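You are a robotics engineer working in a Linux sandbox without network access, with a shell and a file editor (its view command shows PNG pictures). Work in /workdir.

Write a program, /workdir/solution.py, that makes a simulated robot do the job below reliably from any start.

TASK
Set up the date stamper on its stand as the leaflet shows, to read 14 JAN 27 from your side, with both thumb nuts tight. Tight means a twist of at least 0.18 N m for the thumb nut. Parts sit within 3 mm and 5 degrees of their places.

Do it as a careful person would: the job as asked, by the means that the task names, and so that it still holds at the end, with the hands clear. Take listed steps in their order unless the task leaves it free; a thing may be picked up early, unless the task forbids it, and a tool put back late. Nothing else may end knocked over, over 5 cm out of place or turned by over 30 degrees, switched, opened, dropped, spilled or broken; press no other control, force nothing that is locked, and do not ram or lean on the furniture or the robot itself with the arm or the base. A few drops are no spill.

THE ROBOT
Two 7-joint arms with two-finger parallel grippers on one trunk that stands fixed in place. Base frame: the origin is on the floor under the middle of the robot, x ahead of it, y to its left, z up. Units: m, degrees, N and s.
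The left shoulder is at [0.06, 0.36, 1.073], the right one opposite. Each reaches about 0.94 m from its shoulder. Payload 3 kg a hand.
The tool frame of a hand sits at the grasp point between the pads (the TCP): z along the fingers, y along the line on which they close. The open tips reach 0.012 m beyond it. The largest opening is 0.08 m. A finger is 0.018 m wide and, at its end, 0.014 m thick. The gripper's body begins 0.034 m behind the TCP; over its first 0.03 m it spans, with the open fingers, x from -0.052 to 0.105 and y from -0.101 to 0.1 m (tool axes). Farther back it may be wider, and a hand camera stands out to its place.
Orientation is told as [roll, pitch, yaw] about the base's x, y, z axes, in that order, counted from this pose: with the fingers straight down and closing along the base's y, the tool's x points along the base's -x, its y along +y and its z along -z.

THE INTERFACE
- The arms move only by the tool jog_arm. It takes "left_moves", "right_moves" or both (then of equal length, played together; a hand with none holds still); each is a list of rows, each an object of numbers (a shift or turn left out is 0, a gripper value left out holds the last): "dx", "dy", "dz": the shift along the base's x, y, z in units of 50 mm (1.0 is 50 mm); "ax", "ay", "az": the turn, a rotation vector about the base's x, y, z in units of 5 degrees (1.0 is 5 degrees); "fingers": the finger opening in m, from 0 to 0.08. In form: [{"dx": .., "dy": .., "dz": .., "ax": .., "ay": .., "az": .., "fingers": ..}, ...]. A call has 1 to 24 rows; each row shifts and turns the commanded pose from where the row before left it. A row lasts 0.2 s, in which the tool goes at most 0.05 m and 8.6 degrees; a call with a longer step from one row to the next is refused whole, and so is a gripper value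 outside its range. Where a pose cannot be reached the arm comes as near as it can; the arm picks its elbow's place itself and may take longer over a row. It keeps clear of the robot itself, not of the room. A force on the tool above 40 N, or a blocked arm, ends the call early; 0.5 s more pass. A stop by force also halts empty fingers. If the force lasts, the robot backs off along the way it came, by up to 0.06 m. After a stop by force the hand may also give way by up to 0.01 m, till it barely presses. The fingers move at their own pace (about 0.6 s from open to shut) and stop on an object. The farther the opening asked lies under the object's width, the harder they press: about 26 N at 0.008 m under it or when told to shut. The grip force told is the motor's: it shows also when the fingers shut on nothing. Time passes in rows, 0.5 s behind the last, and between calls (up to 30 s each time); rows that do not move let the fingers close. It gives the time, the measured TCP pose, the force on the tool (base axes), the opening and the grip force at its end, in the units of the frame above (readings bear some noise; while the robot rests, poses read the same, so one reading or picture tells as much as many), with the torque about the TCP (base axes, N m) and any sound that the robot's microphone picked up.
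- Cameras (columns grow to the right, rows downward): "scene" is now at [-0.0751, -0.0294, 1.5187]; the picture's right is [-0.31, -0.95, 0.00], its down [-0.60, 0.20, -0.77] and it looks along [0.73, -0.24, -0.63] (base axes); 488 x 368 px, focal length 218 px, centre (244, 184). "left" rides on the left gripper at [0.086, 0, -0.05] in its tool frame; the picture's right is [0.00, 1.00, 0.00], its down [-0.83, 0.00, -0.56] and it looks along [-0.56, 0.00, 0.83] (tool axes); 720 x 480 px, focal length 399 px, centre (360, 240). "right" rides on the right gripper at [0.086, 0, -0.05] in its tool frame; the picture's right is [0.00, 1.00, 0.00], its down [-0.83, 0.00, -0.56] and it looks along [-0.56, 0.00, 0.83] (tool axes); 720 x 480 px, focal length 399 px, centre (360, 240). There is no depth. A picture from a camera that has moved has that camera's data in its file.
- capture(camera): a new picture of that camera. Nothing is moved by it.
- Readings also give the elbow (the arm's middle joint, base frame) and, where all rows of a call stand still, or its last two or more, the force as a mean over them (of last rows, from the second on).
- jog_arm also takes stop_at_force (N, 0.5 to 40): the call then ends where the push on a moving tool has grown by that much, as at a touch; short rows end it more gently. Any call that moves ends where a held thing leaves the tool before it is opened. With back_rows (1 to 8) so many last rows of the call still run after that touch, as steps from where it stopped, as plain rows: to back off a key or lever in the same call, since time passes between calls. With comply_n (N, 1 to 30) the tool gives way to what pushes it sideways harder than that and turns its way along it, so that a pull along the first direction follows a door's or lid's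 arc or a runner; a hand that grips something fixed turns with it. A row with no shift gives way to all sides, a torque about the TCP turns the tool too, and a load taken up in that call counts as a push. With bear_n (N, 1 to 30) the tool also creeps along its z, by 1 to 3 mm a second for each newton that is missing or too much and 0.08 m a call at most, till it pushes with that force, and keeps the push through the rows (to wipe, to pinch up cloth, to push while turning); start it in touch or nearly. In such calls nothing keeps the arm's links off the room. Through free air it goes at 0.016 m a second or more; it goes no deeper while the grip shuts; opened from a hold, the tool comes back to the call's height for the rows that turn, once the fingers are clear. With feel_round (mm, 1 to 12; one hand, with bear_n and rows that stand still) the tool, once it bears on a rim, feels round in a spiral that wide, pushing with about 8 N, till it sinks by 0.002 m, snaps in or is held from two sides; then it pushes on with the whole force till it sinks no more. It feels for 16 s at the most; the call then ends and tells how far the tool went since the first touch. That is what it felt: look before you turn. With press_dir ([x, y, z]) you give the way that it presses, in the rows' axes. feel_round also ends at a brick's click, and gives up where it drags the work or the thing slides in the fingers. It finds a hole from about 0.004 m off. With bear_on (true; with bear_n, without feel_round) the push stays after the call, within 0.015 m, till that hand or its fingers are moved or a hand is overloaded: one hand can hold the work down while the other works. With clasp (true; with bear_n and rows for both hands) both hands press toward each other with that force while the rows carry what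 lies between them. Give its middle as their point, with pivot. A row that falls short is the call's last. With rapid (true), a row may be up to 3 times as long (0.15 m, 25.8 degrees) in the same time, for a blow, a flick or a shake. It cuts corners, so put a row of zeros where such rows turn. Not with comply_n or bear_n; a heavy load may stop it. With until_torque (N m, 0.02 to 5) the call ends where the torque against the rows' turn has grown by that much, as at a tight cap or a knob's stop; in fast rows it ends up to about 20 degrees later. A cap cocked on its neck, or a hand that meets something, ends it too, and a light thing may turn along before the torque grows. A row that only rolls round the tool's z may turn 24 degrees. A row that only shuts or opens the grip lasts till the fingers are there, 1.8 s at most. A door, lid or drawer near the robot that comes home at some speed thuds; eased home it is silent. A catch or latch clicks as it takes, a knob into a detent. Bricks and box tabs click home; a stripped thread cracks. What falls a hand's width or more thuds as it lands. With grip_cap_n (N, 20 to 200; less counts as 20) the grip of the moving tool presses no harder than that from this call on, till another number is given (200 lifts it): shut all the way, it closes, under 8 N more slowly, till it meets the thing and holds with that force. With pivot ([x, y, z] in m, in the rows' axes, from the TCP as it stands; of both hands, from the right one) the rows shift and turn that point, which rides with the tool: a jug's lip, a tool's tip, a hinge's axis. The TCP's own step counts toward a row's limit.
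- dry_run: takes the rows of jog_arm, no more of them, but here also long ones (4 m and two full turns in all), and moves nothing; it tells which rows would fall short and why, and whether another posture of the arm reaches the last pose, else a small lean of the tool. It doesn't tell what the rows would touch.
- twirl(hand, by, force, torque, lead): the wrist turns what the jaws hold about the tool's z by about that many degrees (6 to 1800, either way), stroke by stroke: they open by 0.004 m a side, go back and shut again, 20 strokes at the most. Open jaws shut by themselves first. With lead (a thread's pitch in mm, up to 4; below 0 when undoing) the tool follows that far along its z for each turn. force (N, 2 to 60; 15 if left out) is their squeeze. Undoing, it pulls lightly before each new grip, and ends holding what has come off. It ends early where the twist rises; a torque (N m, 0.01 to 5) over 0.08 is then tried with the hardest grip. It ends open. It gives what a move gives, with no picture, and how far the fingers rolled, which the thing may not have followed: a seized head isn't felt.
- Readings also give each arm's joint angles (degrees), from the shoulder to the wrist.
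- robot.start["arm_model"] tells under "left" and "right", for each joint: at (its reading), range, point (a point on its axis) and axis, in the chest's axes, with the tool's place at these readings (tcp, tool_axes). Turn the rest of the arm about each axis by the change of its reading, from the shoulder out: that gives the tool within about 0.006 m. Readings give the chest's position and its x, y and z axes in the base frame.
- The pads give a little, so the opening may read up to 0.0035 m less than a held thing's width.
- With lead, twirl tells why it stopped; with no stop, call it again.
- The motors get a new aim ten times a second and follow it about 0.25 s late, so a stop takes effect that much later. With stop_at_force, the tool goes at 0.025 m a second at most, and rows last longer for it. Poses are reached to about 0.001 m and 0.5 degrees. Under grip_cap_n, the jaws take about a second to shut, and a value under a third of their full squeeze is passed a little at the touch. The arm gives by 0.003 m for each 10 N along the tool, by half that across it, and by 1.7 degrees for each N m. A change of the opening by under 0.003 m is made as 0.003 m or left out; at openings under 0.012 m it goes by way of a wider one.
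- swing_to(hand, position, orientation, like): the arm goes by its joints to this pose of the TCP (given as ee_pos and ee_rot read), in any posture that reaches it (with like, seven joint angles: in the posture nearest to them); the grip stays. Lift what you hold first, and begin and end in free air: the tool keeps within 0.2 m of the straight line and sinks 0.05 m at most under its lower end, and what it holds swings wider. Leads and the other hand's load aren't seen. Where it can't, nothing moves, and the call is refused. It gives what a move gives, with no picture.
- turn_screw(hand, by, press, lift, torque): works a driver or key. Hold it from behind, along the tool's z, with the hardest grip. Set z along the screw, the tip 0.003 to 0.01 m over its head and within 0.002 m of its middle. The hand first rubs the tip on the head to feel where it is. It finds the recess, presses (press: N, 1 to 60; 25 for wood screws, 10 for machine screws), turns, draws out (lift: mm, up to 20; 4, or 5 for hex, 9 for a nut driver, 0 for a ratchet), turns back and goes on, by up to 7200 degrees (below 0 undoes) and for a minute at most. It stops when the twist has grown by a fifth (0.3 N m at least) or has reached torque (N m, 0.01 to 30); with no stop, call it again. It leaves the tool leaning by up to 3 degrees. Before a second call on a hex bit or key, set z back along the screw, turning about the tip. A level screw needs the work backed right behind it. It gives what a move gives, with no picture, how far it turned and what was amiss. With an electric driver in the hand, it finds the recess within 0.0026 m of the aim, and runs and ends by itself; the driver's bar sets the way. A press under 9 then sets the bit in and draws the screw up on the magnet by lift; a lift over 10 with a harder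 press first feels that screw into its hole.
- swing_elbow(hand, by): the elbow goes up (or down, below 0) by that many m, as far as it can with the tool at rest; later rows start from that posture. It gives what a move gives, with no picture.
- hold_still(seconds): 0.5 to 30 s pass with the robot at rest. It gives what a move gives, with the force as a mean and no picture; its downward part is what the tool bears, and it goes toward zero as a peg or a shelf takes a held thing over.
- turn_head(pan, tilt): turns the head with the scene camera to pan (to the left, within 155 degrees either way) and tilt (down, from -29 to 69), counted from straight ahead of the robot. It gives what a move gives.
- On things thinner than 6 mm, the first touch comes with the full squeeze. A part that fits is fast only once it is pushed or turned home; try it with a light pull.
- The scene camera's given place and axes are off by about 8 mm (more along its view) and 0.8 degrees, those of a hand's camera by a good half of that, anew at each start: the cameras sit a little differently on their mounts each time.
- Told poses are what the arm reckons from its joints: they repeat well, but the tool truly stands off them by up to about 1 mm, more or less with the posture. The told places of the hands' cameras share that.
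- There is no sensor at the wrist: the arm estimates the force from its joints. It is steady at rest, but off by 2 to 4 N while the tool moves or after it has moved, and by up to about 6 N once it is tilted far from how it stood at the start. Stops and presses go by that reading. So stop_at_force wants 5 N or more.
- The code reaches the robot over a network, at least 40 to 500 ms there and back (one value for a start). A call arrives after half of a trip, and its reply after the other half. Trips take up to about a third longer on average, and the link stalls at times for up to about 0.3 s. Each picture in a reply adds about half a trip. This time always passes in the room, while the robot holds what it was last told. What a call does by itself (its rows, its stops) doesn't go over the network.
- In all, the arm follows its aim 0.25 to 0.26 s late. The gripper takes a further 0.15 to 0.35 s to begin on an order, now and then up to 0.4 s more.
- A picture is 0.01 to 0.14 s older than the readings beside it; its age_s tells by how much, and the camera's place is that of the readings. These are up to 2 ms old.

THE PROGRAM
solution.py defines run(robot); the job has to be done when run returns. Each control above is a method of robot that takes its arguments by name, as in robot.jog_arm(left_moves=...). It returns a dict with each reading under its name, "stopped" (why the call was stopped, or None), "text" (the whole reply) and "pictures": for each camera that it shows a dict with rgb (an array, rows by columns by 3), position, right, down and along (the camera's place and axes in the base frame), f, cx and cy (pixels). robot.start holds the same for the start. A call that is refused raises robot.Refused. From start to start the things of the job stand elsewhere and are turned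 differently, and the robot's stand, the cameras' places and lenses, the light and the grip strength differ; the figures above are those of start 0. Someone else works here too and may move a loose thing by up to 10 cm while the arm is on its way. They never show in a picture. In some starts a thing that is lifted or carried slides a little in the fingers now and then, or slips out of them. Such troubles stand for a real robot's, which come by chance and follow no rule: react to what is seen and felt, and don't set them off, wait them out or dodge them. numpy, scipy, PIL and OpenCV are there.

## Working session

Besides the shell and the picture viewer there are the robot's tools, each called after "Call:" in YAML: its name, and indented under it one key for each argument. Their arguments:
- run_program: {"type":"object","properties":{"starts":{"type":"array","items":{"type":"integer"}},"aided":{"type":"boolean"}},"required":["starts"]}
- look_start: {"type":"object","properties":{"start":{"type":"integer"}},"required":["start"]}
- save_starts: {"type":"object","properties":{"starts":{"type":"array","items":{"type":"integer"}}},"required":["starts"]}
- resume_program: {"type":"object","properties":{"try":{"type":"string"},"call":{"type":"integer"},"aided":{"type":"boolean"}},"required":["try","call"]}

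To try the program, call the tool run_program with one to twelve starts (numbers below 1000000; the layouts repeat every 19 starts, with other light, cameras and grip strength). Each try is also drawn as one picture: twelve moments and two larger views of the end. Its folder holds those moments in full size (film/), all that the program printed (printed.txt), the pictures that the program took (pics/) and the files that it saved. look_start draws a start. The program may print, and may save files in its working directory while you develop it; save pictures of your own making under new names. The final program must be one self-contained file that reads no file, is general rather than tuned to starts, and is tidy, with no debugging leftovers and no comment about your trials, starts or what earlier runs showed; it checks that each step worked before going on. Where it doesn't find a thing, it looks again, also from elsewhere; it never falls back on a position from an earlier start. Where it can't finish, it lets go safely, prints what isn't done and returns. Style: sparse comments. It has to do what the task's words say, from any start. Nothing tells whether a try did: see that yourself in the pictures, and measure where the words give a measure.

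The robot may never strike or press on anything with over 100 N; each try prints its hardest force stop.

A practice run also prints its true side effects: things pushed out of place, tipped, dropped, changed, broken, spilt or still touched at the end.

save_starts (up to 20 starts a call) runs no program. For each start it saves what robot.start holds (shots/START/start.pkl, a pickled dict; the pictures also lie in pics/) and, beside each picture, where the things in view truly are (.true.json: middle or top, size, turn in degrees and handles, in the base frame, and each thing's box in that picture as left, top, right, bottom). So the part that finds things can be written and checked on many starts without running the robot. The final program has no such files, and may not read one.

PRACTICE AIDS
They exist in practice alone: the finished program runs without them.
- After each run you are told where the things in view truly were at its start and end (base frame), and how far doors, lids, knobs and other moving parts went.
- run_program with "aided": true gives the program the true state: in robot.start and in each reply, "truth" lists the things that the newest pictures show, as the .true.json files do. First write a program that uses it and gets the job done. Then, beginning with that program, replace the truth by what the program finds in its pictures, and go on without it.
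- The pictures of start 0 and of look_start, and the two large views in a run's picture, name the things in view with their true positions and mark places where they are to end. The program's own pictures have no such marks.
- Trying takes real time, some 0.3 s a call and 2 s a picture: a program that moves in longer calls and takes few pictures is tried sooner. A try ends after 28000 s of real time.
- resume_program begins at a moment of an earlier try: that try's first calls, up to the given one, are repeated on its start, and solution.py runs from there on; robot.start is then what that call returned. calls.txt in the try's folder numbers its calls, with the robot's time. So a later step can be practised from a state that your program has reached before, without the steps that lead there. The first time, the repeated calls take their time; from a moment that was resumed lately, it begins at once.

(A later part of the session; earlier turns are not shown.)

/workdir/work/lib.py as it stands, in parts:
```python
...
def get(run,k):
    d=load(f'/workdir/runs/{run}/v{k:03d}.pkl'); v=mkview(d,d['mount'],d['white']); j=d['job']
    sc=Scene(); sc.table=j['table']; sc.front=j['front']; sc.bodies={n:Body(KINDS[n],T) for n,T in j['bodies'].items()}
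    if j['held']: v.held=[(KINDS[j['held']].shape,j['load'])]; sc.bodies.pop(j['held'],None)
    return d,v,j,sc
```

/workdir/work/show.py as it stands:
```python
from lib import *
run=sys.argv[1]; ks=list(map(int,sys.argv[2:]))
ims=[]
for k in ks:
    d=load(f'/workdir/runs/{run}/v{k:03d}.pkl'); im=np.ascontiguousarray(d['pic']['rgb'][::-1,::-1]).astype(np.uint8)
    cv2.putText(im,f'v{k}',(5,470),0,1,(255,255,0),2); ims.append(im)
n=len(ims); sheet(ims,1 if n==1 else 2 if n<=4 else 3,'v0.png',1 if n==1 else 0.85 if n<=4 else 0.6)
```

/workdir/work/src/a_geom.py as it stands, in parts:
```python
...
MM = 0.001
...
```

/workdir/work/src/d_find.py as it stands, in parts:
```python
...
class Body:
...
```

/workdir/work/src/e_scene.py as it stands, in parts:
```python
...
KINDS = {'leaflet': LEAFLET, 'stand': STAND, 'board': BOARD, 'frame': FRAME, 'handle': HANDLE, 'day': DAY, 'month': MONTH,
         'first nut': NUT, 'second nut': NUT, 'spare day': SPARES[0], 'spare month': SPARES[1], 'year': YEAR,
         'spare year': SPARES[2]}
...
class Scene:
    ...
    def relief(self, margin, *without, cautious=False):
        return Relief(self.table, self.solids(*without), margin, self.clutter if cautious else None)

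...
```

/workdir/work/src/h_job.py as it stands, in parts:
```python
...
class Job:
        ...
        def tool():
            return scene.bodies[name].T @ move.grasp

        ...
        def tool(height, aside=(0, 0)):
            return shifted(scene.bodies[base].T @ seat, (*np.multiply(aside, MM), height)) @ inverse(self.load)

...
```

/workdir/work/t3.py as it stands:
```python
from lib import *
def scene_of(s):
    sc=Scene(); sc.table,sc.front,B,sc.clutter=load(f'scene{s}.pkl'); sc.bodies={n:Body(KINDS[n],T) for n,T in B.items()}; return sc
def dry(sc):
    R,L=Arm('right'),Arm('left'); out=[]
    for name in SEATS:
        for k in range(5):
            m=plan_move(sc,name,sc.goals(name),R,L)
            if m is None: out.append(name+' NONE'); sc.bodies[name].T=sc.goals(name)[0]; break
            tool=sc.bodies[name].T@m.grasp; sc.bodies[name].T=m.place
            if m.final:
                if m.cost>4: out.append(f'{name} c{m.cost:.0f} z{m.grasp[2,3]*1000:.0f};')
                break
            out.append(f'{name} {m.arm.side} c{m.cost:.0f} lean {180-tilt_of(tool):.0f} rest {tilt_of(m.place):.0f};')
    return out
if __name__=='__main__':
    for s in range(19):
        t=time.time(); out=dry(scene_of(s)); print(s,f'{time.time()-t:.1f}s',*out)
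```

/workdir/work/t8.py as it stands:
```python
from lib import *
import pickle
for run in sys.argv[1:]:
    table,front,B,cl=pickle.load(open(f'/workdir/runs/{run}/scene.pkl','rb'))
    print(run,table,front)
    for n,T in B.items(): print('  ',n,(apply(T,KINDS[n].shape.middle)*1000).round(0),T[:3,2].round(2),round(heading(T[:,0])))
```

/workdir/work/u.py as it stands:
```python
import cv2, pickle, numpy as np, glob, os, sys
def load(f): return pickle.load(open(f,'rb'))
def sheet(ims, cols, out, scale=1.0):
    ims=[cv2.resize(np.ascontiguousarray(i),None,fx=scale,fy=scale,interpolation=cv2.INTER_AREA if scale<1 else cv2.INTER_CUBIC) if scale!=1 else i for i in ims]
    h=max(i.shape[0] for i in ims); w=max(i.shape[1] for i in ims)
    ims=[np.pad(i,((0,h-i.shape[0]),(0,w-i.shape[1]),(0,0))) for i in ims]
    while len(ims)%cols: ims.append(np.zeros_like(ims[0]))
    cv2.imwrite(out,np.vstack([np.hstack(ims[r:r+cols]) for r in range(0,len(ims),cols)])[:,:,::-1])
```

Call:
run_program:
  starts: [95,96,97,98,99,100]

```text
start 95: the program ran to its end; ended at 901 s after 547 calls; force stops 0; side effects: none; picture: runs/049_start95/film.png
truly, at the start (base frame, m): stamp stand middle [0.744, -0.331, 0.747], turned -93.0 degrees; type frame middle [0.605, -0.297, 0.752], turned -98.0 degrees; month block middle [0.589, -0.167, 0.745], turned 14.0 degrees; day block middle [0.79, -0.163, 0.745], turned 52.0 degrees; year block middle [0.633, 0.037, 0.745], turned 150.0 degrees; stamp handle middle [0.751, -0.576, 0.757], turned -56.0 degrees; thumb nut middle [0.619, -0.559, 0.736], turned 52.0 degrees; year block middle [0.672, -0.04, 0.753], turned -90.0 degrees; month block middle [0.727, -0.095, 0.753], turned -90.0 degrees; day block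 middle [0.672, -0.15, 0.753], turned -90.0 degrees; type board middle [0.7, -0.095, 0.734], turned -90.0 degrees; door middle [0.0, -0.922, 0.999], turned to 0.0 degrees (shut 0.0, open 100.0); timer knob middle [0.74, 0.12, 0.738], turned -55.0 degrees; pressing arm middle [0.625, 0.196, 0.751], turned -90.0 degrees; hinge pin middle [0.749, 0.21, 0.755], turned -90.0 degrees; pin rest middle [0.749, 0.21, 0.743], turned -90.0 degrees
truly, at the end (base frame, m): stamp stand middle [0.744, -0.331, 0.747], turned -93.0 degrees; type frame middle [0.744, -0.331, 0.782], turned -92.0 degrees; month block middle [0.744, -0.331, 0.771], turned -92.0 degrees; day block middle [0.745, -0.302, 0.771], turned -93.0 degrees; year block middle [0.743, -0.361, 0.771], turned -92.0 degrees; stamp handle middle [0.745, -0.331, 0.814], turned 88.0 degrees; thumb nut middle [0.746, -0.271, 0.799], turned 144.0 degrees; thumb nut middle [0.741, -0.391, 0.799], turned 53.0 degrees; heating strip middle [0.62, 0.455, 0.748], turned -90.0 degrees; strip rest middle [0.62, 0.455, 0.738], turned -90.0 degrees; insulating bar middle [0.615, 0.665, 0.736], turned -90.0 degrees; pressing arm middle [0.625, 0.196, 0.751], turned -90.0 degrees; sealing machine body middle [0.76, 0.41, 0.781], turned -90.0 degrees
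truly, parts that move: door turns from 0 (shut) to 100 (open) degrees: 0 at the start, 0 to 0 on the way, 0 at the end
The stamper is set up, and both nuts are tight.

start 96: the program ran to its end; ended at 1280 s after 643 calls; force stops 0; side effects: none; picture: runs/049_start96/film.png
truly, at the start (base frame, m): stamp stand middle [0.769, -0.331, 0.747], turned -97.0 degrees; type frame middle [0.622, -0.281, 0.752], turned -67.0 degrees; month block middle [0.737, -0.147, 0.753], turned -8.0 degrees; day block middle [0.802, 0.042, 0.745], turned -13.0 degrees; year block middle [0.588, -0.113, 0.745], turned 10.0 degrees; stamp handle middle [0.741, -0.625, 0.757], turned -45.0 degrees; thumb nut middle [0.657, -0.393, 0.736], turned -105.0 degrees; thumb nut middle [0.725, -0.469, 0.736], turned -35.0 degrees; year block middle [0.673, -0.04, 0.753], turned -90.0 degrees; day block middle [0.673, -0.15, 0.753], turned -90.0 degrees; pressing arm middle [0.625, 0.196, 0.751], turned -90.0 degrees; month block middle [0.728, -0.095, 0.753], turned -90.0 degrees; type board middle [0.7, -0.095, 0.734], turned -90.0 degrees; timer knob middle [0.74, 0.12, 0.738], turned -55.0 degrees
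truly, at the end (base frame, m): stamp stand middle [0.769, -0.331, 0.747], turned -97.0 degrees; type frame middle [0.769, -0.331, 0.782], turned 83.0 degrees; month block middle [0.768, -0.331, 0.771], turned -98.0 degrees; day block middle [0.772, -0.302, 0.771], turned -97.0 degrees; year block middle [0.765, -0.361, 0.771], turned -98.0 degrees; stamp handle middle [0.768, -0.331, 0.814], turned 83.0 degrees; thumb nut middle [0.761, -0.391, 0.799], turned -26.0 degrees; thumb nut middle [0.776, -0.272, 0.799], turned -4.0 degrees; heating strip middle [0.62, 0.455, 0.748], turned -90.0 degrees; strip rest middle [0.62, 0.455, 0.738], turned -90.0 degrees; insulating bar middle [0.615, 0.665, 0.736], turned -90.0 degrees; pressing arm middle [0.625, 0.196, 0.751], turned -90.0 degrees; sealing machine body middle [0.76, 0.41, 0.781], turned -90.0 degrees
Trouble: the year is not where it was
Trouble: the fingers missed the year
Trouble: the year has moved
The stamper is set up, and both nuts are tight.

start 97: the program ran to its end; ended at 961 s after 603 calls; force stops 0; side effects: none; picture: runs/049_start97/film.png
truly, at the start (base frame, m): stamp stand middle [0.771, -0.296, 0.747], turned -90.0 degrees; type frame middle [0.578, -0.24, 0.752], turned -95.0 degrees; month block middle [0.868, -0.036, 0.745], turned -104.0 degrees; day block middle [0.65, -0.301, 0.745], turned 41.0 degrees; year block middle [0.768, 0.061, 0.745], turned 70.0 degrees; stamp handle middle [0.772, -0.541, 0.757], turned -98.0 degrees; thumb nut middle [0.592, -0.426, 0.736], turned 70.0 degrees; thumb nut middle [0.615, -0.578, 0.736], turned -44.0 degrees; pressing arm middle [0.625, 0.196, 0.751], turned -90.0 degrees; hinge pin middle [0.749,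 0.21, 0.755], turned -90.0 degrees; timer knob middle [0.74, 0.12, 0.738], turned -55.0 degrees; year block middle [0.672, -0.04, 0.753], turned -90.0 degrees; pin rest middle [0.749, 0.21, 0.743], turned -90.0 degrees; month block middle [0.727, -0.095, 0.753], turned -90.0 degrees; type board middle [0.7, -0.095, 0.734], turned -90.0 degrees; day block middle [0.672, -0.15, 0.753], turned -90.0 degrees
truly, at the end (base frame, m): stamp stand middle [0.771, -0.296, 0.747], turned -90.0 degrees; type frame middle [0.771, -0.297, 0.782], turned -90.0 degrees; month block middle [0.771, -0.297, 0.771], turned -90.0 degrees; day block middle [0.771, -0.267, 0.771], turned -90.0 degrees; year block middle [0.771, -0.326, 0.771], turned -90.0 degrees; stamp handle middle [0.772, -0.296, 0.814], turned 90.0 degrees; thumb nut middle [0.771, -0.357, 0.799], turned 30.0 degrees; thumb nut middle [0.771, -0.237, 0.799], turned 72.0 degrees; heating strip middle [0.62, 0.455, 0.748], turned -90.0 degrees; strip rest middle [0.62, 0.455, 0.738], turned -90.0 degrees; insulating bar middle [0.615, 0.665, 0.736], turned -90.0 degrees; pressing arm middle [0.625, 0.196, 0.751], turned -90.0 degrees; sealing machine body middle [0.76, 0.41, 0.781], turned -90.0 degrees
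The stamper is set up, and both nuts are tight.

start 98: the program ran to its end; ended at 869 s after 544 calls; force stops 0; side effects: none; picture: runs/049_start98/film.png
truly, at the start (base frame, m): stamp stand middle [0.744, -0.316, 0.747], turned -94.0 degrees; type frame middle [0.638, -0.273, 0.752], turned -81.0 degrees; month block middle [0.649, -0.102, 0.753], turned 52.0 degrees; day block middle [0.586, -0.133, 0.745], turned 150.0 degrees; year block middle [0.818, -0.032, 0.745], turned 169.0 degrees; stamp handle middle [0.682, -0.554, 0.757], turned 74.0 degrees; thumb nut middle [0.618, -0.393, 0.736], turned -85.0 degrees; thumb nut middle [0.681, -0.675, 0.736], turned -15.0 degrees; pressing arm middle [0.625, 0.196, 0.751], turned -90.0 degrees; year block middle [0.667, -0.036, 0.753], turned -90.0 degrees; timer knob middle [0.74, 0.12, 0.738], turned -55.0 degrees; day block middle [0.667, -0.146, 0.753], turned -90.0 degrees; hinge pin middle [0.749, 0.21, 0.755], turned -90.0 degrees; type board middle [0.694, -0.091, 0.734], turned -90.0 degrees; month block middle [0.722, -0.091, 0.753], turned -90.0 degrees; pin rest middle [0.749, 0.21, 0.743], turned -90.0 degrees
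truly, at the end (base frame, m): stamp stand middle [0.745, -0.315, 0.747], turned -94.0 degrees; type frame middle [0.744, -0.315, 0.782], turned 86.0 degrees; month block middle [0.745, -0.315, 0.771], turned -94.0 degrees; day block middle [0.746, -0.286, 0.771], turned -93.0 degrees; year block middle [0.743, -0.344, 0.771], turned -94.0 degrees; stamp handle middle [0.745, -0.315, 0.814], turned -93.0 degrees; thumb nut middle [0.748, -0.256, 0.799], turned 26.0 degrees; thumb nut middle [0.741, -0.375, 0.799], turned 57.0 degrees; heating strip middle [0.62, 0.455, 0.748], turned -90.0 degrees; strip rest middle [0.62, 0.455, 0.738], turned -90.0 degrees; insulating bar middle [0.615, 0.665, 0.736], turned -90.0 degrees; pressing arm middle [0.625, 0.196, 0.751], turned -90.0 degrees; sealing machine body middle [0.76, 0.41, 0.781], turned -90.0 degrees
The stamper is set up, and both nuts are tight.

start 99: the program ran to its end; ended at 1082 s after 667 calls; force stops 0; side effects: none; picture: runs/049_start99/film.png
truly, at the start (base frame, m): stamp stand middle [0.734, -0.314, 0.747], turned -102.0 degrees; type frame middle [0.625, -0.305, 0.752], turned -90.0 degrees; month block middle [0.794, -0.189, 0.745], turned -23.0 degrees; day block middle [0.598, -0.11, 0.745], turned -41.0 degrees; year block middle [0.788, 0.026, 0.745], turned 49.0 degrees; stamp handle middle [0.733, -0.556, 0.757], turned -125.0 degrees; thumb nut middle [0.572, -0.294, 0.736], turned 39.0 degrees; thumb nut middle [0.711, -0.448, 0.736], turned -56.0 degrees; year block middle [0.672, -0.04, 0.753], turned -90.0 degrees; pressing arm middle [0.625, 0.196, 0.751], turned -90.0 degrees; day block middle [0.672, -0.15, 0.753], turned -90.0 degrees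; type board middle [0.7, -0.095, 0.734], turned -90.0 degrees; month block middle [0.727, -0.095, 0.753], turned -90.0 degrees; timer knob middle [0.74, 0.12, 0.738], turned -55.0 degrees; hinge pin middle [0.749, 0.21, 0.755], turned -90.0 degrees; pin rest middle [0.749, 0.21, 0.743], turned -90.0 degrees
truly, at the end (base frame, m): stamp stand middle [0.735, -0.314, 0.747], turned -102.0 degrees; type frame middle [0.734, -0.314, 0.782], turned -102.0 degrees; month block middle [0.734, -0.314, 0.772], turned -102.0 degrees; day block middle [0.74, -0.285, 0.771], turned -102.0 degrees; year block middle [0.728, -0.342, 0.771], turned -102.0 degrees; stamp handle middle [0.734, -0.314, 0.814], turned 78.0 degrees; thumb nut middle [0.747, -0.255, 0.8], turned 122.0 degrees; thumb nut middle [0.721, -0.372, 0.799], turned -153.0 degrees; heating strip middle [0.62, 0.455, 0.748], turned -90.0 degrees; strip rest middle [0.62, 0.455, 0.738], turned -90.0 degrees; insulating bar middle [0.615, 0.665, 0.736], turned -90.0 degrees; pressing arm middle [0.625, 0.196, 0.751], turned -90.0 degrees; sealing machine body middle [0.76, 0.41, 0.781], turned -90.0 degrees
Trouble: the arm was stopped (stopped in row 8 (right hand): the arm was blocked; the commanded pose is now the measured one)
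Trouble: the arm was stopped (stopped in row 2 (right hand): the arm was blocked; the commanded pose is now the measured one)
The stamper is set up, and both nuts are tight.

start 100: the program ran to its end; ended at 1337 s after 621 calls; force stops 0; side effects: none; picture: runs/049_start100/film.png
truly, at the start (base frame, m): stamp stand middle [0.766, -0.354, 0.747], turned -88.0 degrees; type frame middle [0.625, -0.323, 0.752], turned -97.0 degrees; month block middle [0.646, 0.024, 0.745], turned 113.0 degrees; day block middle [0.788, -0.072, 0.745], turned -88.0 degrees; year block middle [0.789, -0.204, 0.745], turned -137.0 degrees; stamp handle middle [0.71, -0.638, 0.757], turned -94.0 degrees; thumb nut middle [0.663, -0.463, 0.736], turned 103.0 degrees; thumb nut middle [0.59, -0.493, 0.736], turned 165.0 degrees; year block middle [0.672, -0.04, 0.753], turned -90.0 degrees; month block middle [0.727, -0.095, 0.753], turned -90.0 degrees; type board middle [0.7, -0.095, 0.734], turned -90.0 degrees; timer knob middle [0.74, 0.12, 0.738], turned -55.0 degrees; day block middle [0.672, -0.15, 0.753], turned -90.0 degrees; pressing arm middle [0.625, 0.196, 0.751], turned -90.0 degrees; hinge pin middle [0.749, 0.21, 0.755], turned -90.0 degrees; pin rest middle [0.749, 0.21, 0.743], turned -90.0 degrees
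truly, at the end (base frame, m): stamp stand middle [0.766, -0.354, 0.747], turned -88.0 degrees; type frame middle [0.767, -0.354, 0.782], turned 92.0 degrees; month block middle [0.635, 0.045, 0.745], turned 102.0 degrees; day block middle [0.766, -0.324, 0.771], turned -87.0 degrees; year block middle [0.789, -0.204, 0.745], turned -137.0 degrees; stamp handle middle [0.71, -0.638, 0.757], turned -94.0 degrees; thumb nut middle [0.663, -0.463, 0.736], turned 103.0 degrees; thumb nut middle [0.59, -0.493, 0.736], turned 165.0 degrees; heating strip middle [0.62, 0.455, 0.748], turned -90.0 degrees; strip rest middle [0.62, 0.455, 0.738], turned -90.0 degrees; insulating bar middle [0.615, 0.665, 0.736], turned -90.0 degrees; pressing arm middle [0.627, 0.199, 0.751], turned -92.0 degrees; sealing machine body middle [0.76, 0.41, 0.781], turned -90.0 degrees
Trouble: the arm was stopped (stopped in row 4 (right hand): the held thing left the tool; the commanded pose is now the measured one)
Trouble: the hand met something on its way down to the month
Trouble: the hand met something on its way down to the month
Trouble: the fingers missed the month
Trouble: the hand met something on its way down to the month
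Trouble: the month is not where it was
Trouble: the hand met something on its way down to the month
Trouble: the hand met something on its way down to the month
Trouble: the month is not where it was
Trouble: the hand met something on its way down to the month
Trouble: the hand met something on its way down to the month
Trouble: the hand met something on its way down to the month
Trouble: the hand met something on its way down to the month
Trouble: the hand met something on its way down to the month
Trouble: the hand met something on its way down to the month
Trouble: the hand met something on its way down to the month
Trouble: the fingers missed the month
Not done: the month is not seated; the year is not seated; the handle is not seated; the first nut is not seated; the second nut is not seated; the first nut is not tight; the second nut is not tight
```

```bash
cd /workdir/runs; grep -v "confirm \(leaflet\|stand\|board\|spare\|frame\|handle\|day\|first\|second\|year\)" 049_start100/log.txt | sed -n 18,110p | cut -c1-210; echo; grep -B6 -A3 "was blocked" 049_start99/log.txt | cut -c1-230; cd ../work; python3 t8.py 049_start100
```

```text
v22   in hand 0.56 [0.3  0.05 0.56] 0.41
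v23     held 0.64 [0.12 0.01 0.12] 0.42
v24     held 0.62 [0.06 0.01 0.13] 0.20
v25     held 0.61 [ 0.05 -0.04  0.01] 0.19
v25   sunk [ 0.43 -0.47  0.12] [-0.2  1.2  7.3]
v26 MONTH 2.32 right lean 0.00 0.01 seat
v27     confirm month 0.63 [ 0.67 -0.69 -0.  ] 0.46
v28     confirm month 0.64 [ 0.06  0.07 -0.  ] 0.13
v28   grip 20.40 24.80 [-0.7 -0.2  0.4]
v29   in hand 0.59 [-0.06  0.06  0.05] 0.13
v30     held 0.68 [0.06 0.01 0.18] 0.23
v30   STOPPED: stopped in row 4 (right hand): the held thing left the tool; the commanded pose is now the measured one [659.7 -20.1 846.9] [-1.2  2.7  0.7]
v30 SURPRISE the arm was stopped (stopped in row 4 (right hand): the held thing left the tool; the commanded pose is now the measured one)
v38 table 728.86 front 0.55 leaflet 0.74; stand 0.77; board 0.60; handle 0.60; first nut 0.66; second nut 0.68; spare day 0.74; spare month 0.80; year 0.90; spare year 0.77; frame 0.76; day 0.99; month 0.72;
v38 MONTH 25.67 right lean 48.00 30.00 [0.64 0.05 0.73]
v38   short by [1.91 0.35 0.52] 0.25 [39.9, 64.3, 12.0, 57.4, -51.6, 89.8, -46.7] [0.7 0.6 0.4]
v39     confirm month 0.64 [ 0.69 -1.11  0.  ] 0.72
v39   felt [ 0.4   0.16 17.79] [ 1.  -0.2  2. ]
v39   felt [ 0.3   0.26 16.19] [ 2.6 -0.6  2. ]
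v39 SURPRISE the hand met something on its way down to the month
v47     confirm month 0.71 [-0.58  0.84  0.  ] 0.31
v47 table 728.86 front 0.55 leaflet 0.73; stand 0.74; board 0.63; handle 0.59; first nut 0.64; second nut 0.66; spare day 0.72; spare month 0.81; year 0.91; spare year 0.77; frame 0.72; day 0.93; month 0.71;
v47 MONTH 30.37 right lean 48.00 30.00 [ 0.72 -0.5   0.73]
v48     confirm month 0.63 [ 0.5  -0.88  0.  ] 0.77
v48   felt [ 0.36 -0.13 16.78] [ 1.8 -1.4  3.4]
v48   felt [ 0.36  0.07 16.88] [ 1.3 -0.5  3. ]
v48 SURPRISE the hand met something on its way down to the month
v49   short by [-0.9  1.2  0.6] 0.24 [6.2, 12.7, -3.3, 117.1, 1.6, 62.5, 2.0] [-0.9  2.1  0.2]
v56     confirm month 0.70 [-0.62  1.27  0.  ] 1.58
v56 table 728.86 front 0.55 leaflet 0.74; stand 0.78; board 0.62; handle 0.61; first nut 0.67; second nut 0.64; spare day 0.74; spare month 0.84; year 0.89; spare year 0.77; frame 0.76; day 0.96; month 0.70;
v61 left camera [ 2.21  1.74 -3.84  0.32  0.19 -0.11] [144.11 144.09 129.52]
v61 MONTH 29.01 left lean 18.00 60.00 [0.64 0.05 0.73]
v62     confirm month 0.46 [ 1.72 -2.76  0.  ] 1.49
v63     confirm month 0.36 [-4.88 -6.96  0.  ] 6.73
v63   grip 21.20 25.30 [ 1.8  0.  -0.8]
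v64   in hand 0.36 [ 0.34  2.53 -2.34] 4.93
v64 SURPRISE the fingers missed the month
v72     confirm month 0.37 [-1.19 -3.76 -0.  ] 3.01
v72 table 728.86 front 0.55 leaflet 0.73; stand 0.74; board 0.61; handle 0.59; first nut 0.67; second nut 0.68; spare day 0.77; spare month 0.83; year 0.91; spare year 0.78; frame 0.75; day 0.98; month 0.75;
v72 MONTH 29.25 right lean 43.00 30.00 [0.63 0.05 0.73]
v73     confirm month 0.64 [ 0.18 -0.76  0.  ] 0.41
v73   felt [ 0.51 -0.07 13.82] [ 1.3 -1.6  2.8]
v73   felt [ 0.31 -0.07 12.42] [0.6 0.5 4. ]
v73 SURPRISE the hand met something on its way down to the month
v73   short by [-1.6 -0.8  0. ] 1.20 [5.7, 21.1, -31.6, 108.8, 7.7, 65.8, -21.8] [0.5 0.6 0. ]
v81     confirm month 0.73 [-0.28  0.41  0.01] 0.80
v81 table 728.86 front 0.55 leaflet 0.74; stand 0.75; board 0.64; handle 0.58; first nut 0.65; second nut 0.65; spare day 0.79; spare month 0.83; year 0.90; spare year 0.79; frame 0.74; day 0.98; month 0.73;
v81 MONTH 29.42 left lean 18.00 60.00 [0.63 0.05 0.73]
v82     confirm month 0.44 [ 0.64 -1.85  0.  ] 0.85
v83     confirm month 0.26 [-0.64 -9.68  0.  ] 11.15
v83 SURPRISE the month is not where it was
v91 table 728.86 front 0.55 leaflet 0.72; stand 0.73; board 0.60; handle 0.59; first nut 0.68; second nut 0.63; spare day 0.73; spare month 0.83; year 0.89; spare year 0.79; frame 0.73; day 0.94; month 0.60;
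v91 MONTH 30.10 left lean 47.99 30.00 [0.63 0.05 0.73]
v92     confirm month 0.62 [0.18 0.06 0.  ] 0.04
v92   felt [ 0.12 -0.47 22.17] [ 3.4 -0.3  1. ]
v92   felt [-0.18 -1.17 16.67] [ 0.9 -3.8  4. ]
v92 SURPRISE the hand met something on its way down to the month
v92   short by [ 0.4  1.6 -0.1] 0.53 [-4.0, 31.0, 29.5, 116.2, 72.5, 26.9, 55.8] [ 1.4 -1.  -1. ]
v100 table 728.86 front 0.55 leaflet 0.68; stand 0.69; board 0.65; handle 0.60; first nut 0.63; second nut 0.59; spare day 0.75; spare month 0.81; year 0.92; spare year 0.75; frame 0.69; day 0.87; month 0.59;
v100 MONTH 33.72 left lean 47.76 30.00 [0.63 0.05 0.73]
v100   short by [ 1.04 -1.15  0.15] 0.23 [-4.2, 40.9, 30.6, 112.2, 75.5, 22.5, 47.9] [ 1.3 -0.3  0.2]
v101     confirm month 0.61 [-0.38  0.31  0.  ] 0.28
v101   felt [-0.02 -0.99 18.39] [ 0.7 -2.3  2.6]
v101   felt [ 0.08 -0.49 15.89] [ 2.1 -3.   1.8]
v101 SURPRISE the hand met something on its way down to the month
v101   short by [-0.8  1.1 -0.9] 0.64 [-22.2, -25.1, 8.6, 145.8, 3.9, 59.6, -16.2] [ 2.9 -0.9 -0.7]
v109 table 728.86 front 0.55 leaflet 0.70; stand 0.73; board 0.67; handle 0.58; first nut 0.61; second nut 0.62; spare day 0.76; spare month 0.82; year 0.88; spare year 0.76; frame 0.72; day 0.91; month 0.58;
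v109   dry run right hand would fall short: row 4, 5, 6 (row 4: joint 1 at its end (1 is at the shoulder); short by 0.037 m and 15.0 degrees; another posture of the arm reaches the last pose)
v109 MONTH 33.34 left lean 17.77 60.00 [0.63 0.05 0.73]
v110     confirm month 0.46 [ 0.    1.25 -0.  ] 0.54
v111     confirm month 0.30 [ 0.63 -0.36 -0.  ] 0.00
v111 SURPRISE the month is not where it was
v120   short by [ 1.3  1.1 -0.3] 0.49 [106.7, -53.0, -103.5, 109.1, -56.7, 67.8, 25.0] [-0.1  1.6  0. ]
v127     confirm month 0.37 [0.05 0.32 0.  ] 0.06
v127 table 728.86 front 0.55 leaflet 0.71; stand 0.72; board 0.63; handle 0.67; first nut 0.63; second nut 0.65; spare day 0.74; spare month 0.80; year 0.77; spare year 0.71; frame 0.62; day 0.87; month 0.46;
v127   short by [ 0.6 -1.4 -0.2] 0.33 [60.2, -58.9, -60.9, 141.9, -49.3, 81.3, 26.8] [-0.4  1.6  0.6]
v127 MONTH 37.87 left lean 47.86 30.00 [0.63 0.05 0.73]
v128     confirm month 0.61 [-0.28  0.4   0.  ] 0.39
v128   felt [ 0.14 -0.45 21.12] [ 2.9 -0.6  0.4]
v128   felt [ 0.04 -0.45 18.62] [ 2.7 -1.4  1.6]
v128 SURPRISE the hand met something on its way down to the month
v144     confirm month 0.36 [-0.2  -0.13  0.  ] 0.46
v144 table 728.86 front 0.55 leaflet 0.69; stand 0.72; board 0.61; handle 0.62; first nut 0.62; second nut 0.69; spare day 0.77; spare month 0.78; year 0.88; spare year 0.73; frame 0.73; day 0.94; month 0.56;
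v144   dry run right hand would fall short: row 4, 5 (row 4: joint 1, 2 at its end (1 is at the shoulder); short by 0.007 m and 2.0 degrees; another posture of the arm reaches the last pose)
v144   dry run right hand would fall short: row 4, 5 (row 4: joint 1 at its end (1 is at the shoulder); short by 0.045 m and 12.0 degrees; another posture of the arm reaches the last pose)
v144 MONTH 35.57 right lean 8.59 8.60 [ 0.71 -0.49  0.74]
v145     confirm month 0.55 [ 0.55 -0.29 -0.  ] 0.51
v145   felt [-0.04 -0.2  19.83] [0.8 1.8 1.5]
v145   felt [ 0.16 -0.2  19.93] [0.2 1.1 0.6]
v145 SURPRISE the hand met something on its way down to the month
v153     confirm month 0.52 [ 0.44 -1.14  0.  ] 1.48
v153 table 728.86 front 0.55 leaflet 0.67; stand 0.70; board 0.64; handle 0.58; first nut 0.60; second nut 0.62; spare day 0.72; spare month 0.77; year 0.81; spare year 0.77; frame 0.69; day 0.83; month 0.52;
v153   dry run right hand would fall short: row 3, 4 (row 3: joint 1, 2 at its end (1 is at the shoulder); short by 0.012 m and 2.0 degrees; another posture of the arm reaches the last pose)

v24     confirm frame 0.78 [ 0.18 -0.17  0.01] 0.03
v25     held 0.69 [ 0.06 -0.02  0.04] 0.23
v25     confirm frame 0.79 [-0.05 -0.13 -0.01] 0.01
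v25   sunk [0.25 0.   0.07] [0.  1.1 1.7]
v26     confirm day 0.77 [ 0.58  0.24 -0.  ] 0.02
v26 MONTH 16.60 right lean 53.00 30.00 [ 0.73 -0.67  0.73]
v26   STOPPED: stopped in row 8 (right hand): the arm was blocked; the commanded pose is now the measured one [ 722.9 -685.6  826.8] [ 2.3  0.6 -0.4]
v26 SURPRISE the arm was stopped (stopped in row 8 (right hand): the arm was blocked; the commanded pose is now the measured one)
v26   STOPPED: stopped in row 2 (right hand): the arm was blocked; the commanded pose is now the measured one [ 723.  -685.3  834.4] [ 2.   0.2 -1. ]
v26 SURPRISE the arm was stopped (stopped in row 2 (right hand): the arm was blocked; the commanded pose is now the measured one)
v34     confirm leaflet 0.72 [-0.02  0.23  0.02] 0.08
v34     confirm stand 0.74 [-0.03  0.62  0.01] 0.17
v34     confirm board 0.60 [-0.11  0.01 -0.01] 0.01
049_start100 0.7288618337584355 0.548
   leaflet [ 911. -263.  862.] [-0.87  0.01  0.49] -90
   stand [ 767. -354.  747.] [-0.  0.  1.] 92
   board [700. -95. 733.] [0. 0. 1.] 90
   handle [ 711. -639.  756.] [-0.  0.  1.] 86
   first nut [ 590. -493.  735.] [-0.  0.  1.] 48
   second nut [ 663. -463.  735.] [-0.  0.  1.] 39
   spare day [ 673. -150.  752.] [-0. -0.  1.] -90
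   spare month [728. -95. 752.] [-0. -0.  1.] -90
   year [ 789. -205.  744.] [-0.  0.  1.] -137
   spare year [673. -40. 752.] [ 0. -0.  1.] -90
   frame [ 767. -354.  781.] [-0.  0.  1.] -88
   day [ 766. -324.  771.] [-0.  0.  1.] -88
   month [631.  62. 747.] [ 0.21 -0.97 -0.12] 102
```

```bash
cd /workdir/work; python3 show.py 049_start100 33 39 62 63 92 145; cp v0.png v1.png; python3 - <<'E'
from lib import *
for k in (39,48,62,73,92,145):
    d,v,j,sc=get('049_start100',k); b=sc.bodies['month']; print(k,d['side'],(v.tool[:3,3]/MM).round(),v.tool[:3,2],v.tool[:3,1],(b.middle/MM).round(),b.T[:3,2],b.T[:3,0])
E
python3 - <<'E'
import json,glob
for s in range(19):
    seen={}
    for f in glob.glob(f'/workdir/shots/{s}/pics/*.true.json'):
        j=json.load(open(f)); j=j['things'] if isinstance(j,dict) and 'things' in j else j
        for t in j:
            c=t.get('centre') or t.get('middle')
            if c and c[1]>0.03 and 'block' not in t['name']: seen[t['name']]=(c,t.get('size'))
    if s in (0,5,6,12,13): print(s,seen)
E
```

```text
39 right [635.  53. 789.] [ 0.25 -0.7  -0.67] [-0.94 -0.34  0.  ] [638.  46. 744.] [-0.33  0.94  0.12] [-0.04  0.11 -0.99]
48 right [635.  53. 788.] [ 0.25 -0.71 -0.66] [-0.94 -0.34  0.01] [638.  46. 744.] [-0.34  0.93  0.12] [-0.04  0.11 -0.99]
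62 left [634.  57. 790.] [ 0.1  -0.29 -0.95] [0.95 0.33 0.  ] [638.  46. 744.] [-0.33  0.94  0.12] [-0.04  0.12 -0.99]
73 right [630.  60. 789.] [ 0.14 -0.67 -0.73] [-0.98 -0.2  -0.01] [634.  46. 744.] [-0.2   0.97  0.12] [-0.02  0.12 -0.99]
92 left [631.  60. 789.] [ 0.15 -0.72 -0.67] [-0.98 -0.2   0.  ] [634.  46. 744.] [-0.2   0.97  0.12] [-0.02  0.12 -0.99]
145 right [630.  62. 790.] [ 0.06  0.14 -0.99] [-0.22  0.97  0.12] [630.  63. 747.] [ 0.2  -0.97 -0.12] [-0.03  0.12 -0.99]
0 {'timer knob': ([0.74, 0.12, 0.738], [0.024, 0.024, 0.016]), 'pressing arm': ([0.625, 0.196, 0.751], [0.242, 0.026, 0.042]), 'hinge pin': ([0.749, 0.21, 0.755], [0.016, 0.064, 0.016]), 'pin rest': ([0.749, 0.21, 0.743], [0.04, 0.075, 0.027])}
5 {'pressing arm': ([0.625, 0.196, 0.751], [0.242, 0.026, 0.042])}
6 {'pressing arm': ([0.625, 0.146, 0.751], [0.242, 0.026, 0.042]), 'timer knob': ([0.74, 0.07, 0.738], [0.024, 0.024, 0.016]), 'hinge pin': ([0.749, 0.16, 0.755], [0.016, 0.064, 0.016]), 'pin rest': ([0.749, 0.16, 0.743], [0.04, 0.075, 0.027])}
12 {'pressing arm': ([0.675, 0.146, 0.751], [0.242, 0.026, 0.042]), 'timer knob': ([0.79, 0.07, 0.738], [0.024, 0.024, 0.016]), 'hinge pin': ([0.799, 0.16, 0.755], [0.016, 0.064, 0.016]), 'pin rest': ([0.799, 0.16, 0.743], [0.04, 0.075, 0.027])}
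13 {'pressing arm': ([0.625, 0.146, 0.751], [0.242, 0.026, 0.042]), 'timer knob': ([0.74, 0.07, 0.738], [0.024, 0.024, 0.016]), 'hinge pin': ([0.749, 0.16, 0.755], [0.016, 0.064, 0.016]), 'pin rest': ([0.749, 0.16, 0.743], [0.04, 0.075, 0.027])}
```

View /workdir/work/v1.png

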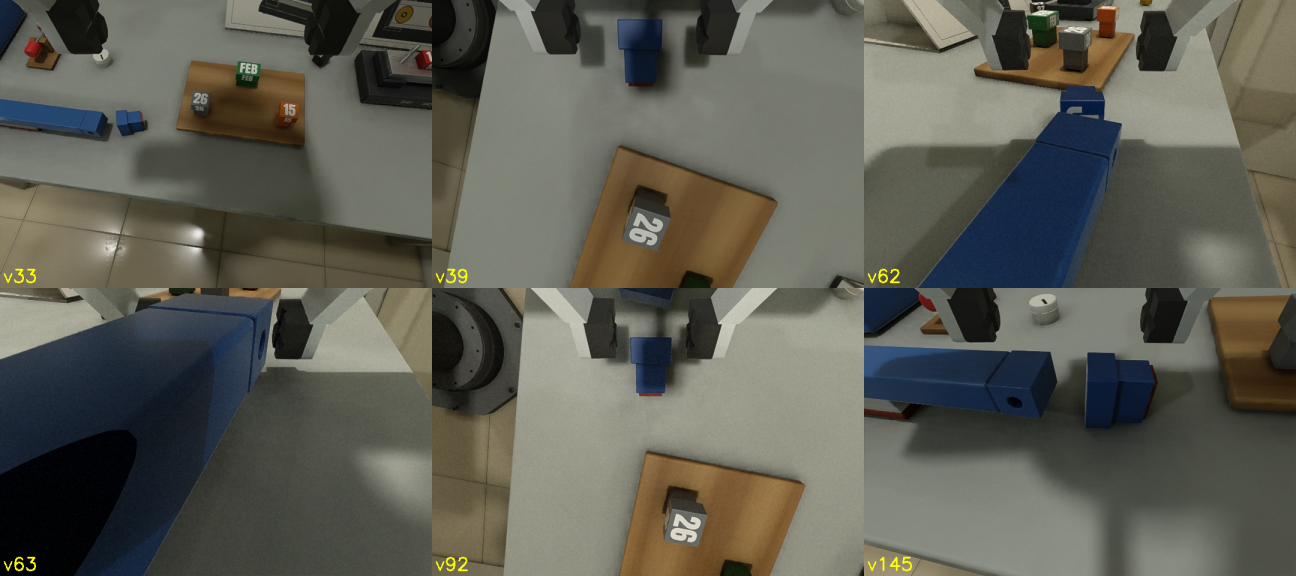

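```bash
cd /workdir/work; cat > t25.py <<'E'
from t3 import *
import pickle
ims=[]
for f in ['/workdir/runs/049_start100/scene.pkl']+sorted(glob.glob('/workdir/runs/0[34][09]_start*/scene.pkl'))[:19]:
    sc=Scene(); sc.table,sc.front,B,sc.clutter=pickle.load(open(f,'rb')); sc.bodies={n:Body(KINDS[n],T) for n,T in B.items()}
    z=sc.relief(0).z-sc.table
    im=cv2.applyColorMap(np.clip(np.sqrt(np.maximum(z,0)/0.2)*255,0,255).astype(np.uint8),cv2.COLORMAP_BONE)[...,::-1].copy()
    im[sc.clutter]=(255,0,0)
    c=np.ascontiguousarray(im[150:420,110:660][::-1,::-1]); c=cv2.resize(c,None,fx=0.6,fy=0.6,interpolation=cv2.INTER_AREA)
    cv2.putText(c,f.split('/')[-2],(5,155),0,0.45,(255,255,0),1); ims.append(c)
sheet(ims,4,'v0.png',1)
E
python3 t25.py
```

```text
(no output)
```

View /workdir/work/v0.png

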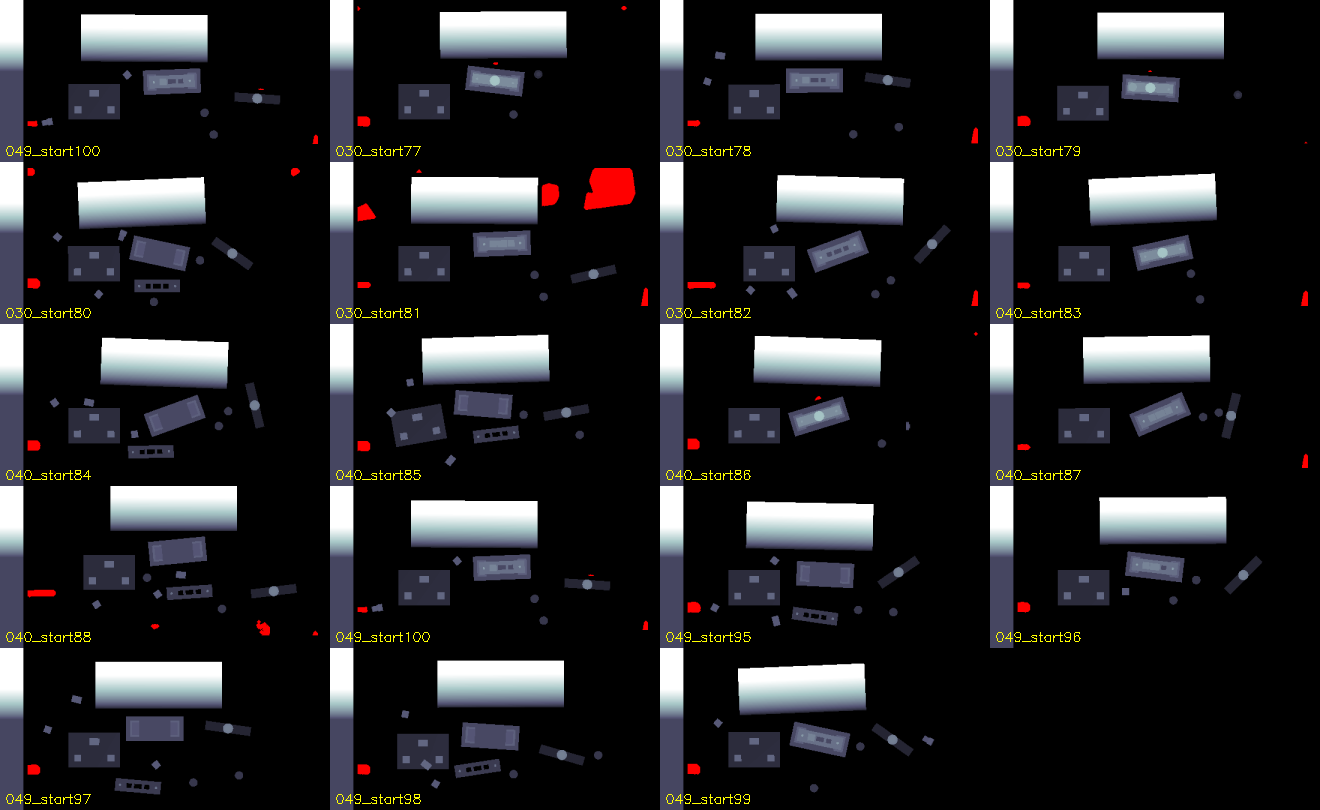

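```bash
cd /workdir/runs; sed -n 1,62p 049_start99/log.txt | grep -v "confirm \(leaflet\|board\|spare\|handle\|first\|second\)" | cut -c1-230; cd ../work; python3 - <<'E'
from lib import *
for k in (8,26,35):
    d,v,j,sc=get('049_start99',k); b=sc.bodies.get('month'); print(k,d['side'],(v.tool[:3,3]/MM).round(),v.tool[:3,2],v.tool[:3,1],b and ((b.middle/MM).round(),b.T[:3,2],b.T[:3,0]))
E
grep -h "was blocked" ../runs/0[2-4]*/log.txt | grep STOPPED | cut -c1-200; ls ../runs/049_start99/film
```

```text
v7 right camera [-8.16 -1.59  5.98 -0.26 -0.09 -0.03] [ 98.74 102.92  93.47]
v7 table 729.73 front 0.55 leaflet 0.73; stand 0.80; board 0.62; frame 0.73; handle 0.66; day 0.84; month 0.63; first nut 0.73; second nut 0.71; spare day 0.78; spare month 0.88; year 0.81; spare year 0.82;
v7 MONTH 36.49 right lean 32.00 32.00 [ 0.74 -0.66  0.74]
v7   short by [-1.65  2.17  1.87] 0.28 [5.5, 47.8, 9.7, 90.7, -62.6, 27.2, -93.2] [-0.9 -0.4  1.9]
v8     confirm month 0.55 [ 0.01  0.24 -0.  ] 0.01
v9     confirm month 0.61 [ 0.15  0.19 -0.  ] 0.50
v9   grip 20.70 42.10 [-0.2 -1.5  1. ]
v10   in hand 0.61 [ 0.43 -0.21 -0.26] 0.48
v11     held 0.63 [-0.01 -0.08  0.09] 0.27
v11   down [ 0.88 -0.65  0.39] [ 0.2 -1.8  0.8]
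v12     confirm month 0.61 [ 0.22 -0.07  0.  ] 0.88
v12 FRAME 6.59 right lean 0.00 0.01 seat
v13     confirm frame 0.74 [-0.04 -0.27 -0.01] 0.02
v14     confirm frame 0.65 [ 0.2   0.04 -0.04] 0.04
v14   grip 39.60 42.00 [0.3 0.3 0.6]
v15   in hand 0.65 [0.29 0.17 0.1 ] 0.37
v16     held 0.69 [-0.16 -0.01 -0.04] 0.41
v17     held 0.73 [-0.06 -0.04 -0.18] 0.16
v17     confirm stand 0.54 [-0.33 -0.51 -0.01] 0.08
v18     held 0.75 [-0.03 -0.03 -0.07] 0.08
v18     confirm stand 0.44 [ 0.07 -0.01 -0.01] 0.13
v18   sunk [0.63 0.03 0.06] [0.8 1.1 1. ]
v19     confirm frame 0.72 [0.2  0.01 0.02] 0.16
v19 DAY 3.92 right lean 0.00 0.04 seat
v20     confirm day 0.72 [ 0.37 -0.14 -0.  ] 0.40
v21     confirm day 0.70 [ 0.28 -0.02 -0.  ] 0.11
v21   grip 20.10 42.50 [-0.2 -0.3  1.7]
v22   in hand 0.65 [ 0.2  -0.1  -0.58] 0.25
v23     held 0.69 [ 0.   -0.02 -0.04] 0.05
v24     held 0.67 [ 0.13 -0.02  0.08] 0.48
v24     confirm frame 0.78 [ 0.18 -0.17  0.01] 0.03
v25     held 0.69 [ 0.06 -0.02  0.04] 0.23
v25     confirm frame 0.79 [-0.05 -0.13 -0.01] 0.01
v25   sunk [0.25 0.   0.07] [0.  1.1 1.7]
v26     confirm day 0.77 [ 0.58  0.24 -0.  ] 0.02
v26 MONTH 16.60 right lean 53.00 30.00 [ 0.73 -0.67  0.73]
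v26   STOPPED: stopped in row 8 (right hand): the arm was blocked; the commanded pose is now the measured one [ 722.9 -685.6  826.8] [ 2.3  0.6 -0.4]
v26 SURPRISE the arm was stopped (stopped in row 8 (right hand): the arm was blocked; the commanded pose is now the measured one)
v26   STOPPED: stopped in row 2 (right hand): the arm was blocked; the commanded pose is now the measured one [ 723.  -685.3  834.4] [ 2.   0.2 -1. ]
v26 SURPRISE the arm was stopped (stopped in row 2 (right hand): the arm was blocked; the commanded pose is now the measured one)
v34     confirm stand 0.74 [-0.03  0.62  0.01] 0.17
v34     confirm year 0.83 [-0.26 -0.07  0.  ] 0.04
v34     confirm month 0.61 [-0.18  0.08  0.01] 0.84
v34     confirm frame 0.73 [ 0.23 -0.14  0.01] 0.11
v34     confirm day 0.91 [-0.37 -0.2   0.01] 0.86
v34 table 729.73 front 0.55 leaflet 0.72; stand 0.74; board 0.60; handle 0.63; first nut 0.70; second nut 0.67; spare day 0.74; spare month 0.85; year 0.83; spare year 0.78; month 0.61; frame 0.73; day 0.91;
v34 MONTH 18.33 right lean 28.00 55.00 [ 0.73 -0.67  0.73]
v35     confirm month 0.68 [-0.07 -0.05 -0.  ] 1.27
v36     confirm month 0.69 [ 0.22 -0.51 -0.  ] 0.50
v36   grip 21.00 41.80 [1.3 0.9 0.4]
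v37   in hand 0.56 [ 0.35  0.23 -0.28] 0.44
v38     held 0.66 [ 0.    0.01 -0.26] 0.04
v38   short by [-0.73  1.28  0.49] 0.52 [-51.2, 55.5, 24.3, 89.3, 65.6, 34.8, 54.2] [ 1.5  0.1 -1.2]
v38   down [ 0.17 -0.02  0.22] [1.2 0.4 1.5]
8 right [ 792. -189.  789.] [ 0.48 -0.2  -0.85] [-0.39 -0.92 -0.  ] (array([ 794., -190.,  745.]), array([ 0.92, -0.38,  0.12]), array([ 0.11, -0.05, -0.99]))
26 right [ 741. -286.  815.] [ 0.01  0.01 -1.  ] [-0.98  0.21 -0.01] (array([ 731., -675.,  745.]), array([-0.48, -0.87,  0.12]), array([-0.06, -0.11, -0.99]))
35 right [ 726. -685.  790.] [ 0.22  0.41 -0.89] [-0.88  0.48 -0.  ] (array([ 731., -675.,  745.]), array([-0.47, -0.87,  0.12]), array([-0.06, -0.11, -0.99]))
v26   STOPPED: stopped in row 8 (right hand): the arm was blocked; the commanded pose is now the measured one [ 722.9 -685.6  826.8] [ 2.3  0.6 -0.4]
v26   STOPPED: stopped in row 2 (right hand): the arm was blocked; the commanded pose is now the measured one [ 723.  -685.3  834.4] [ 2.   0.2 -1. ]
00_0s.png
01_64s.png
02_100s.png
03_126s.png
04_181s.png
05_260s.png
06_360s.png
07_499s.png
08_693s.png
09_811s.png
10_947s.png
11_1082s.png
```

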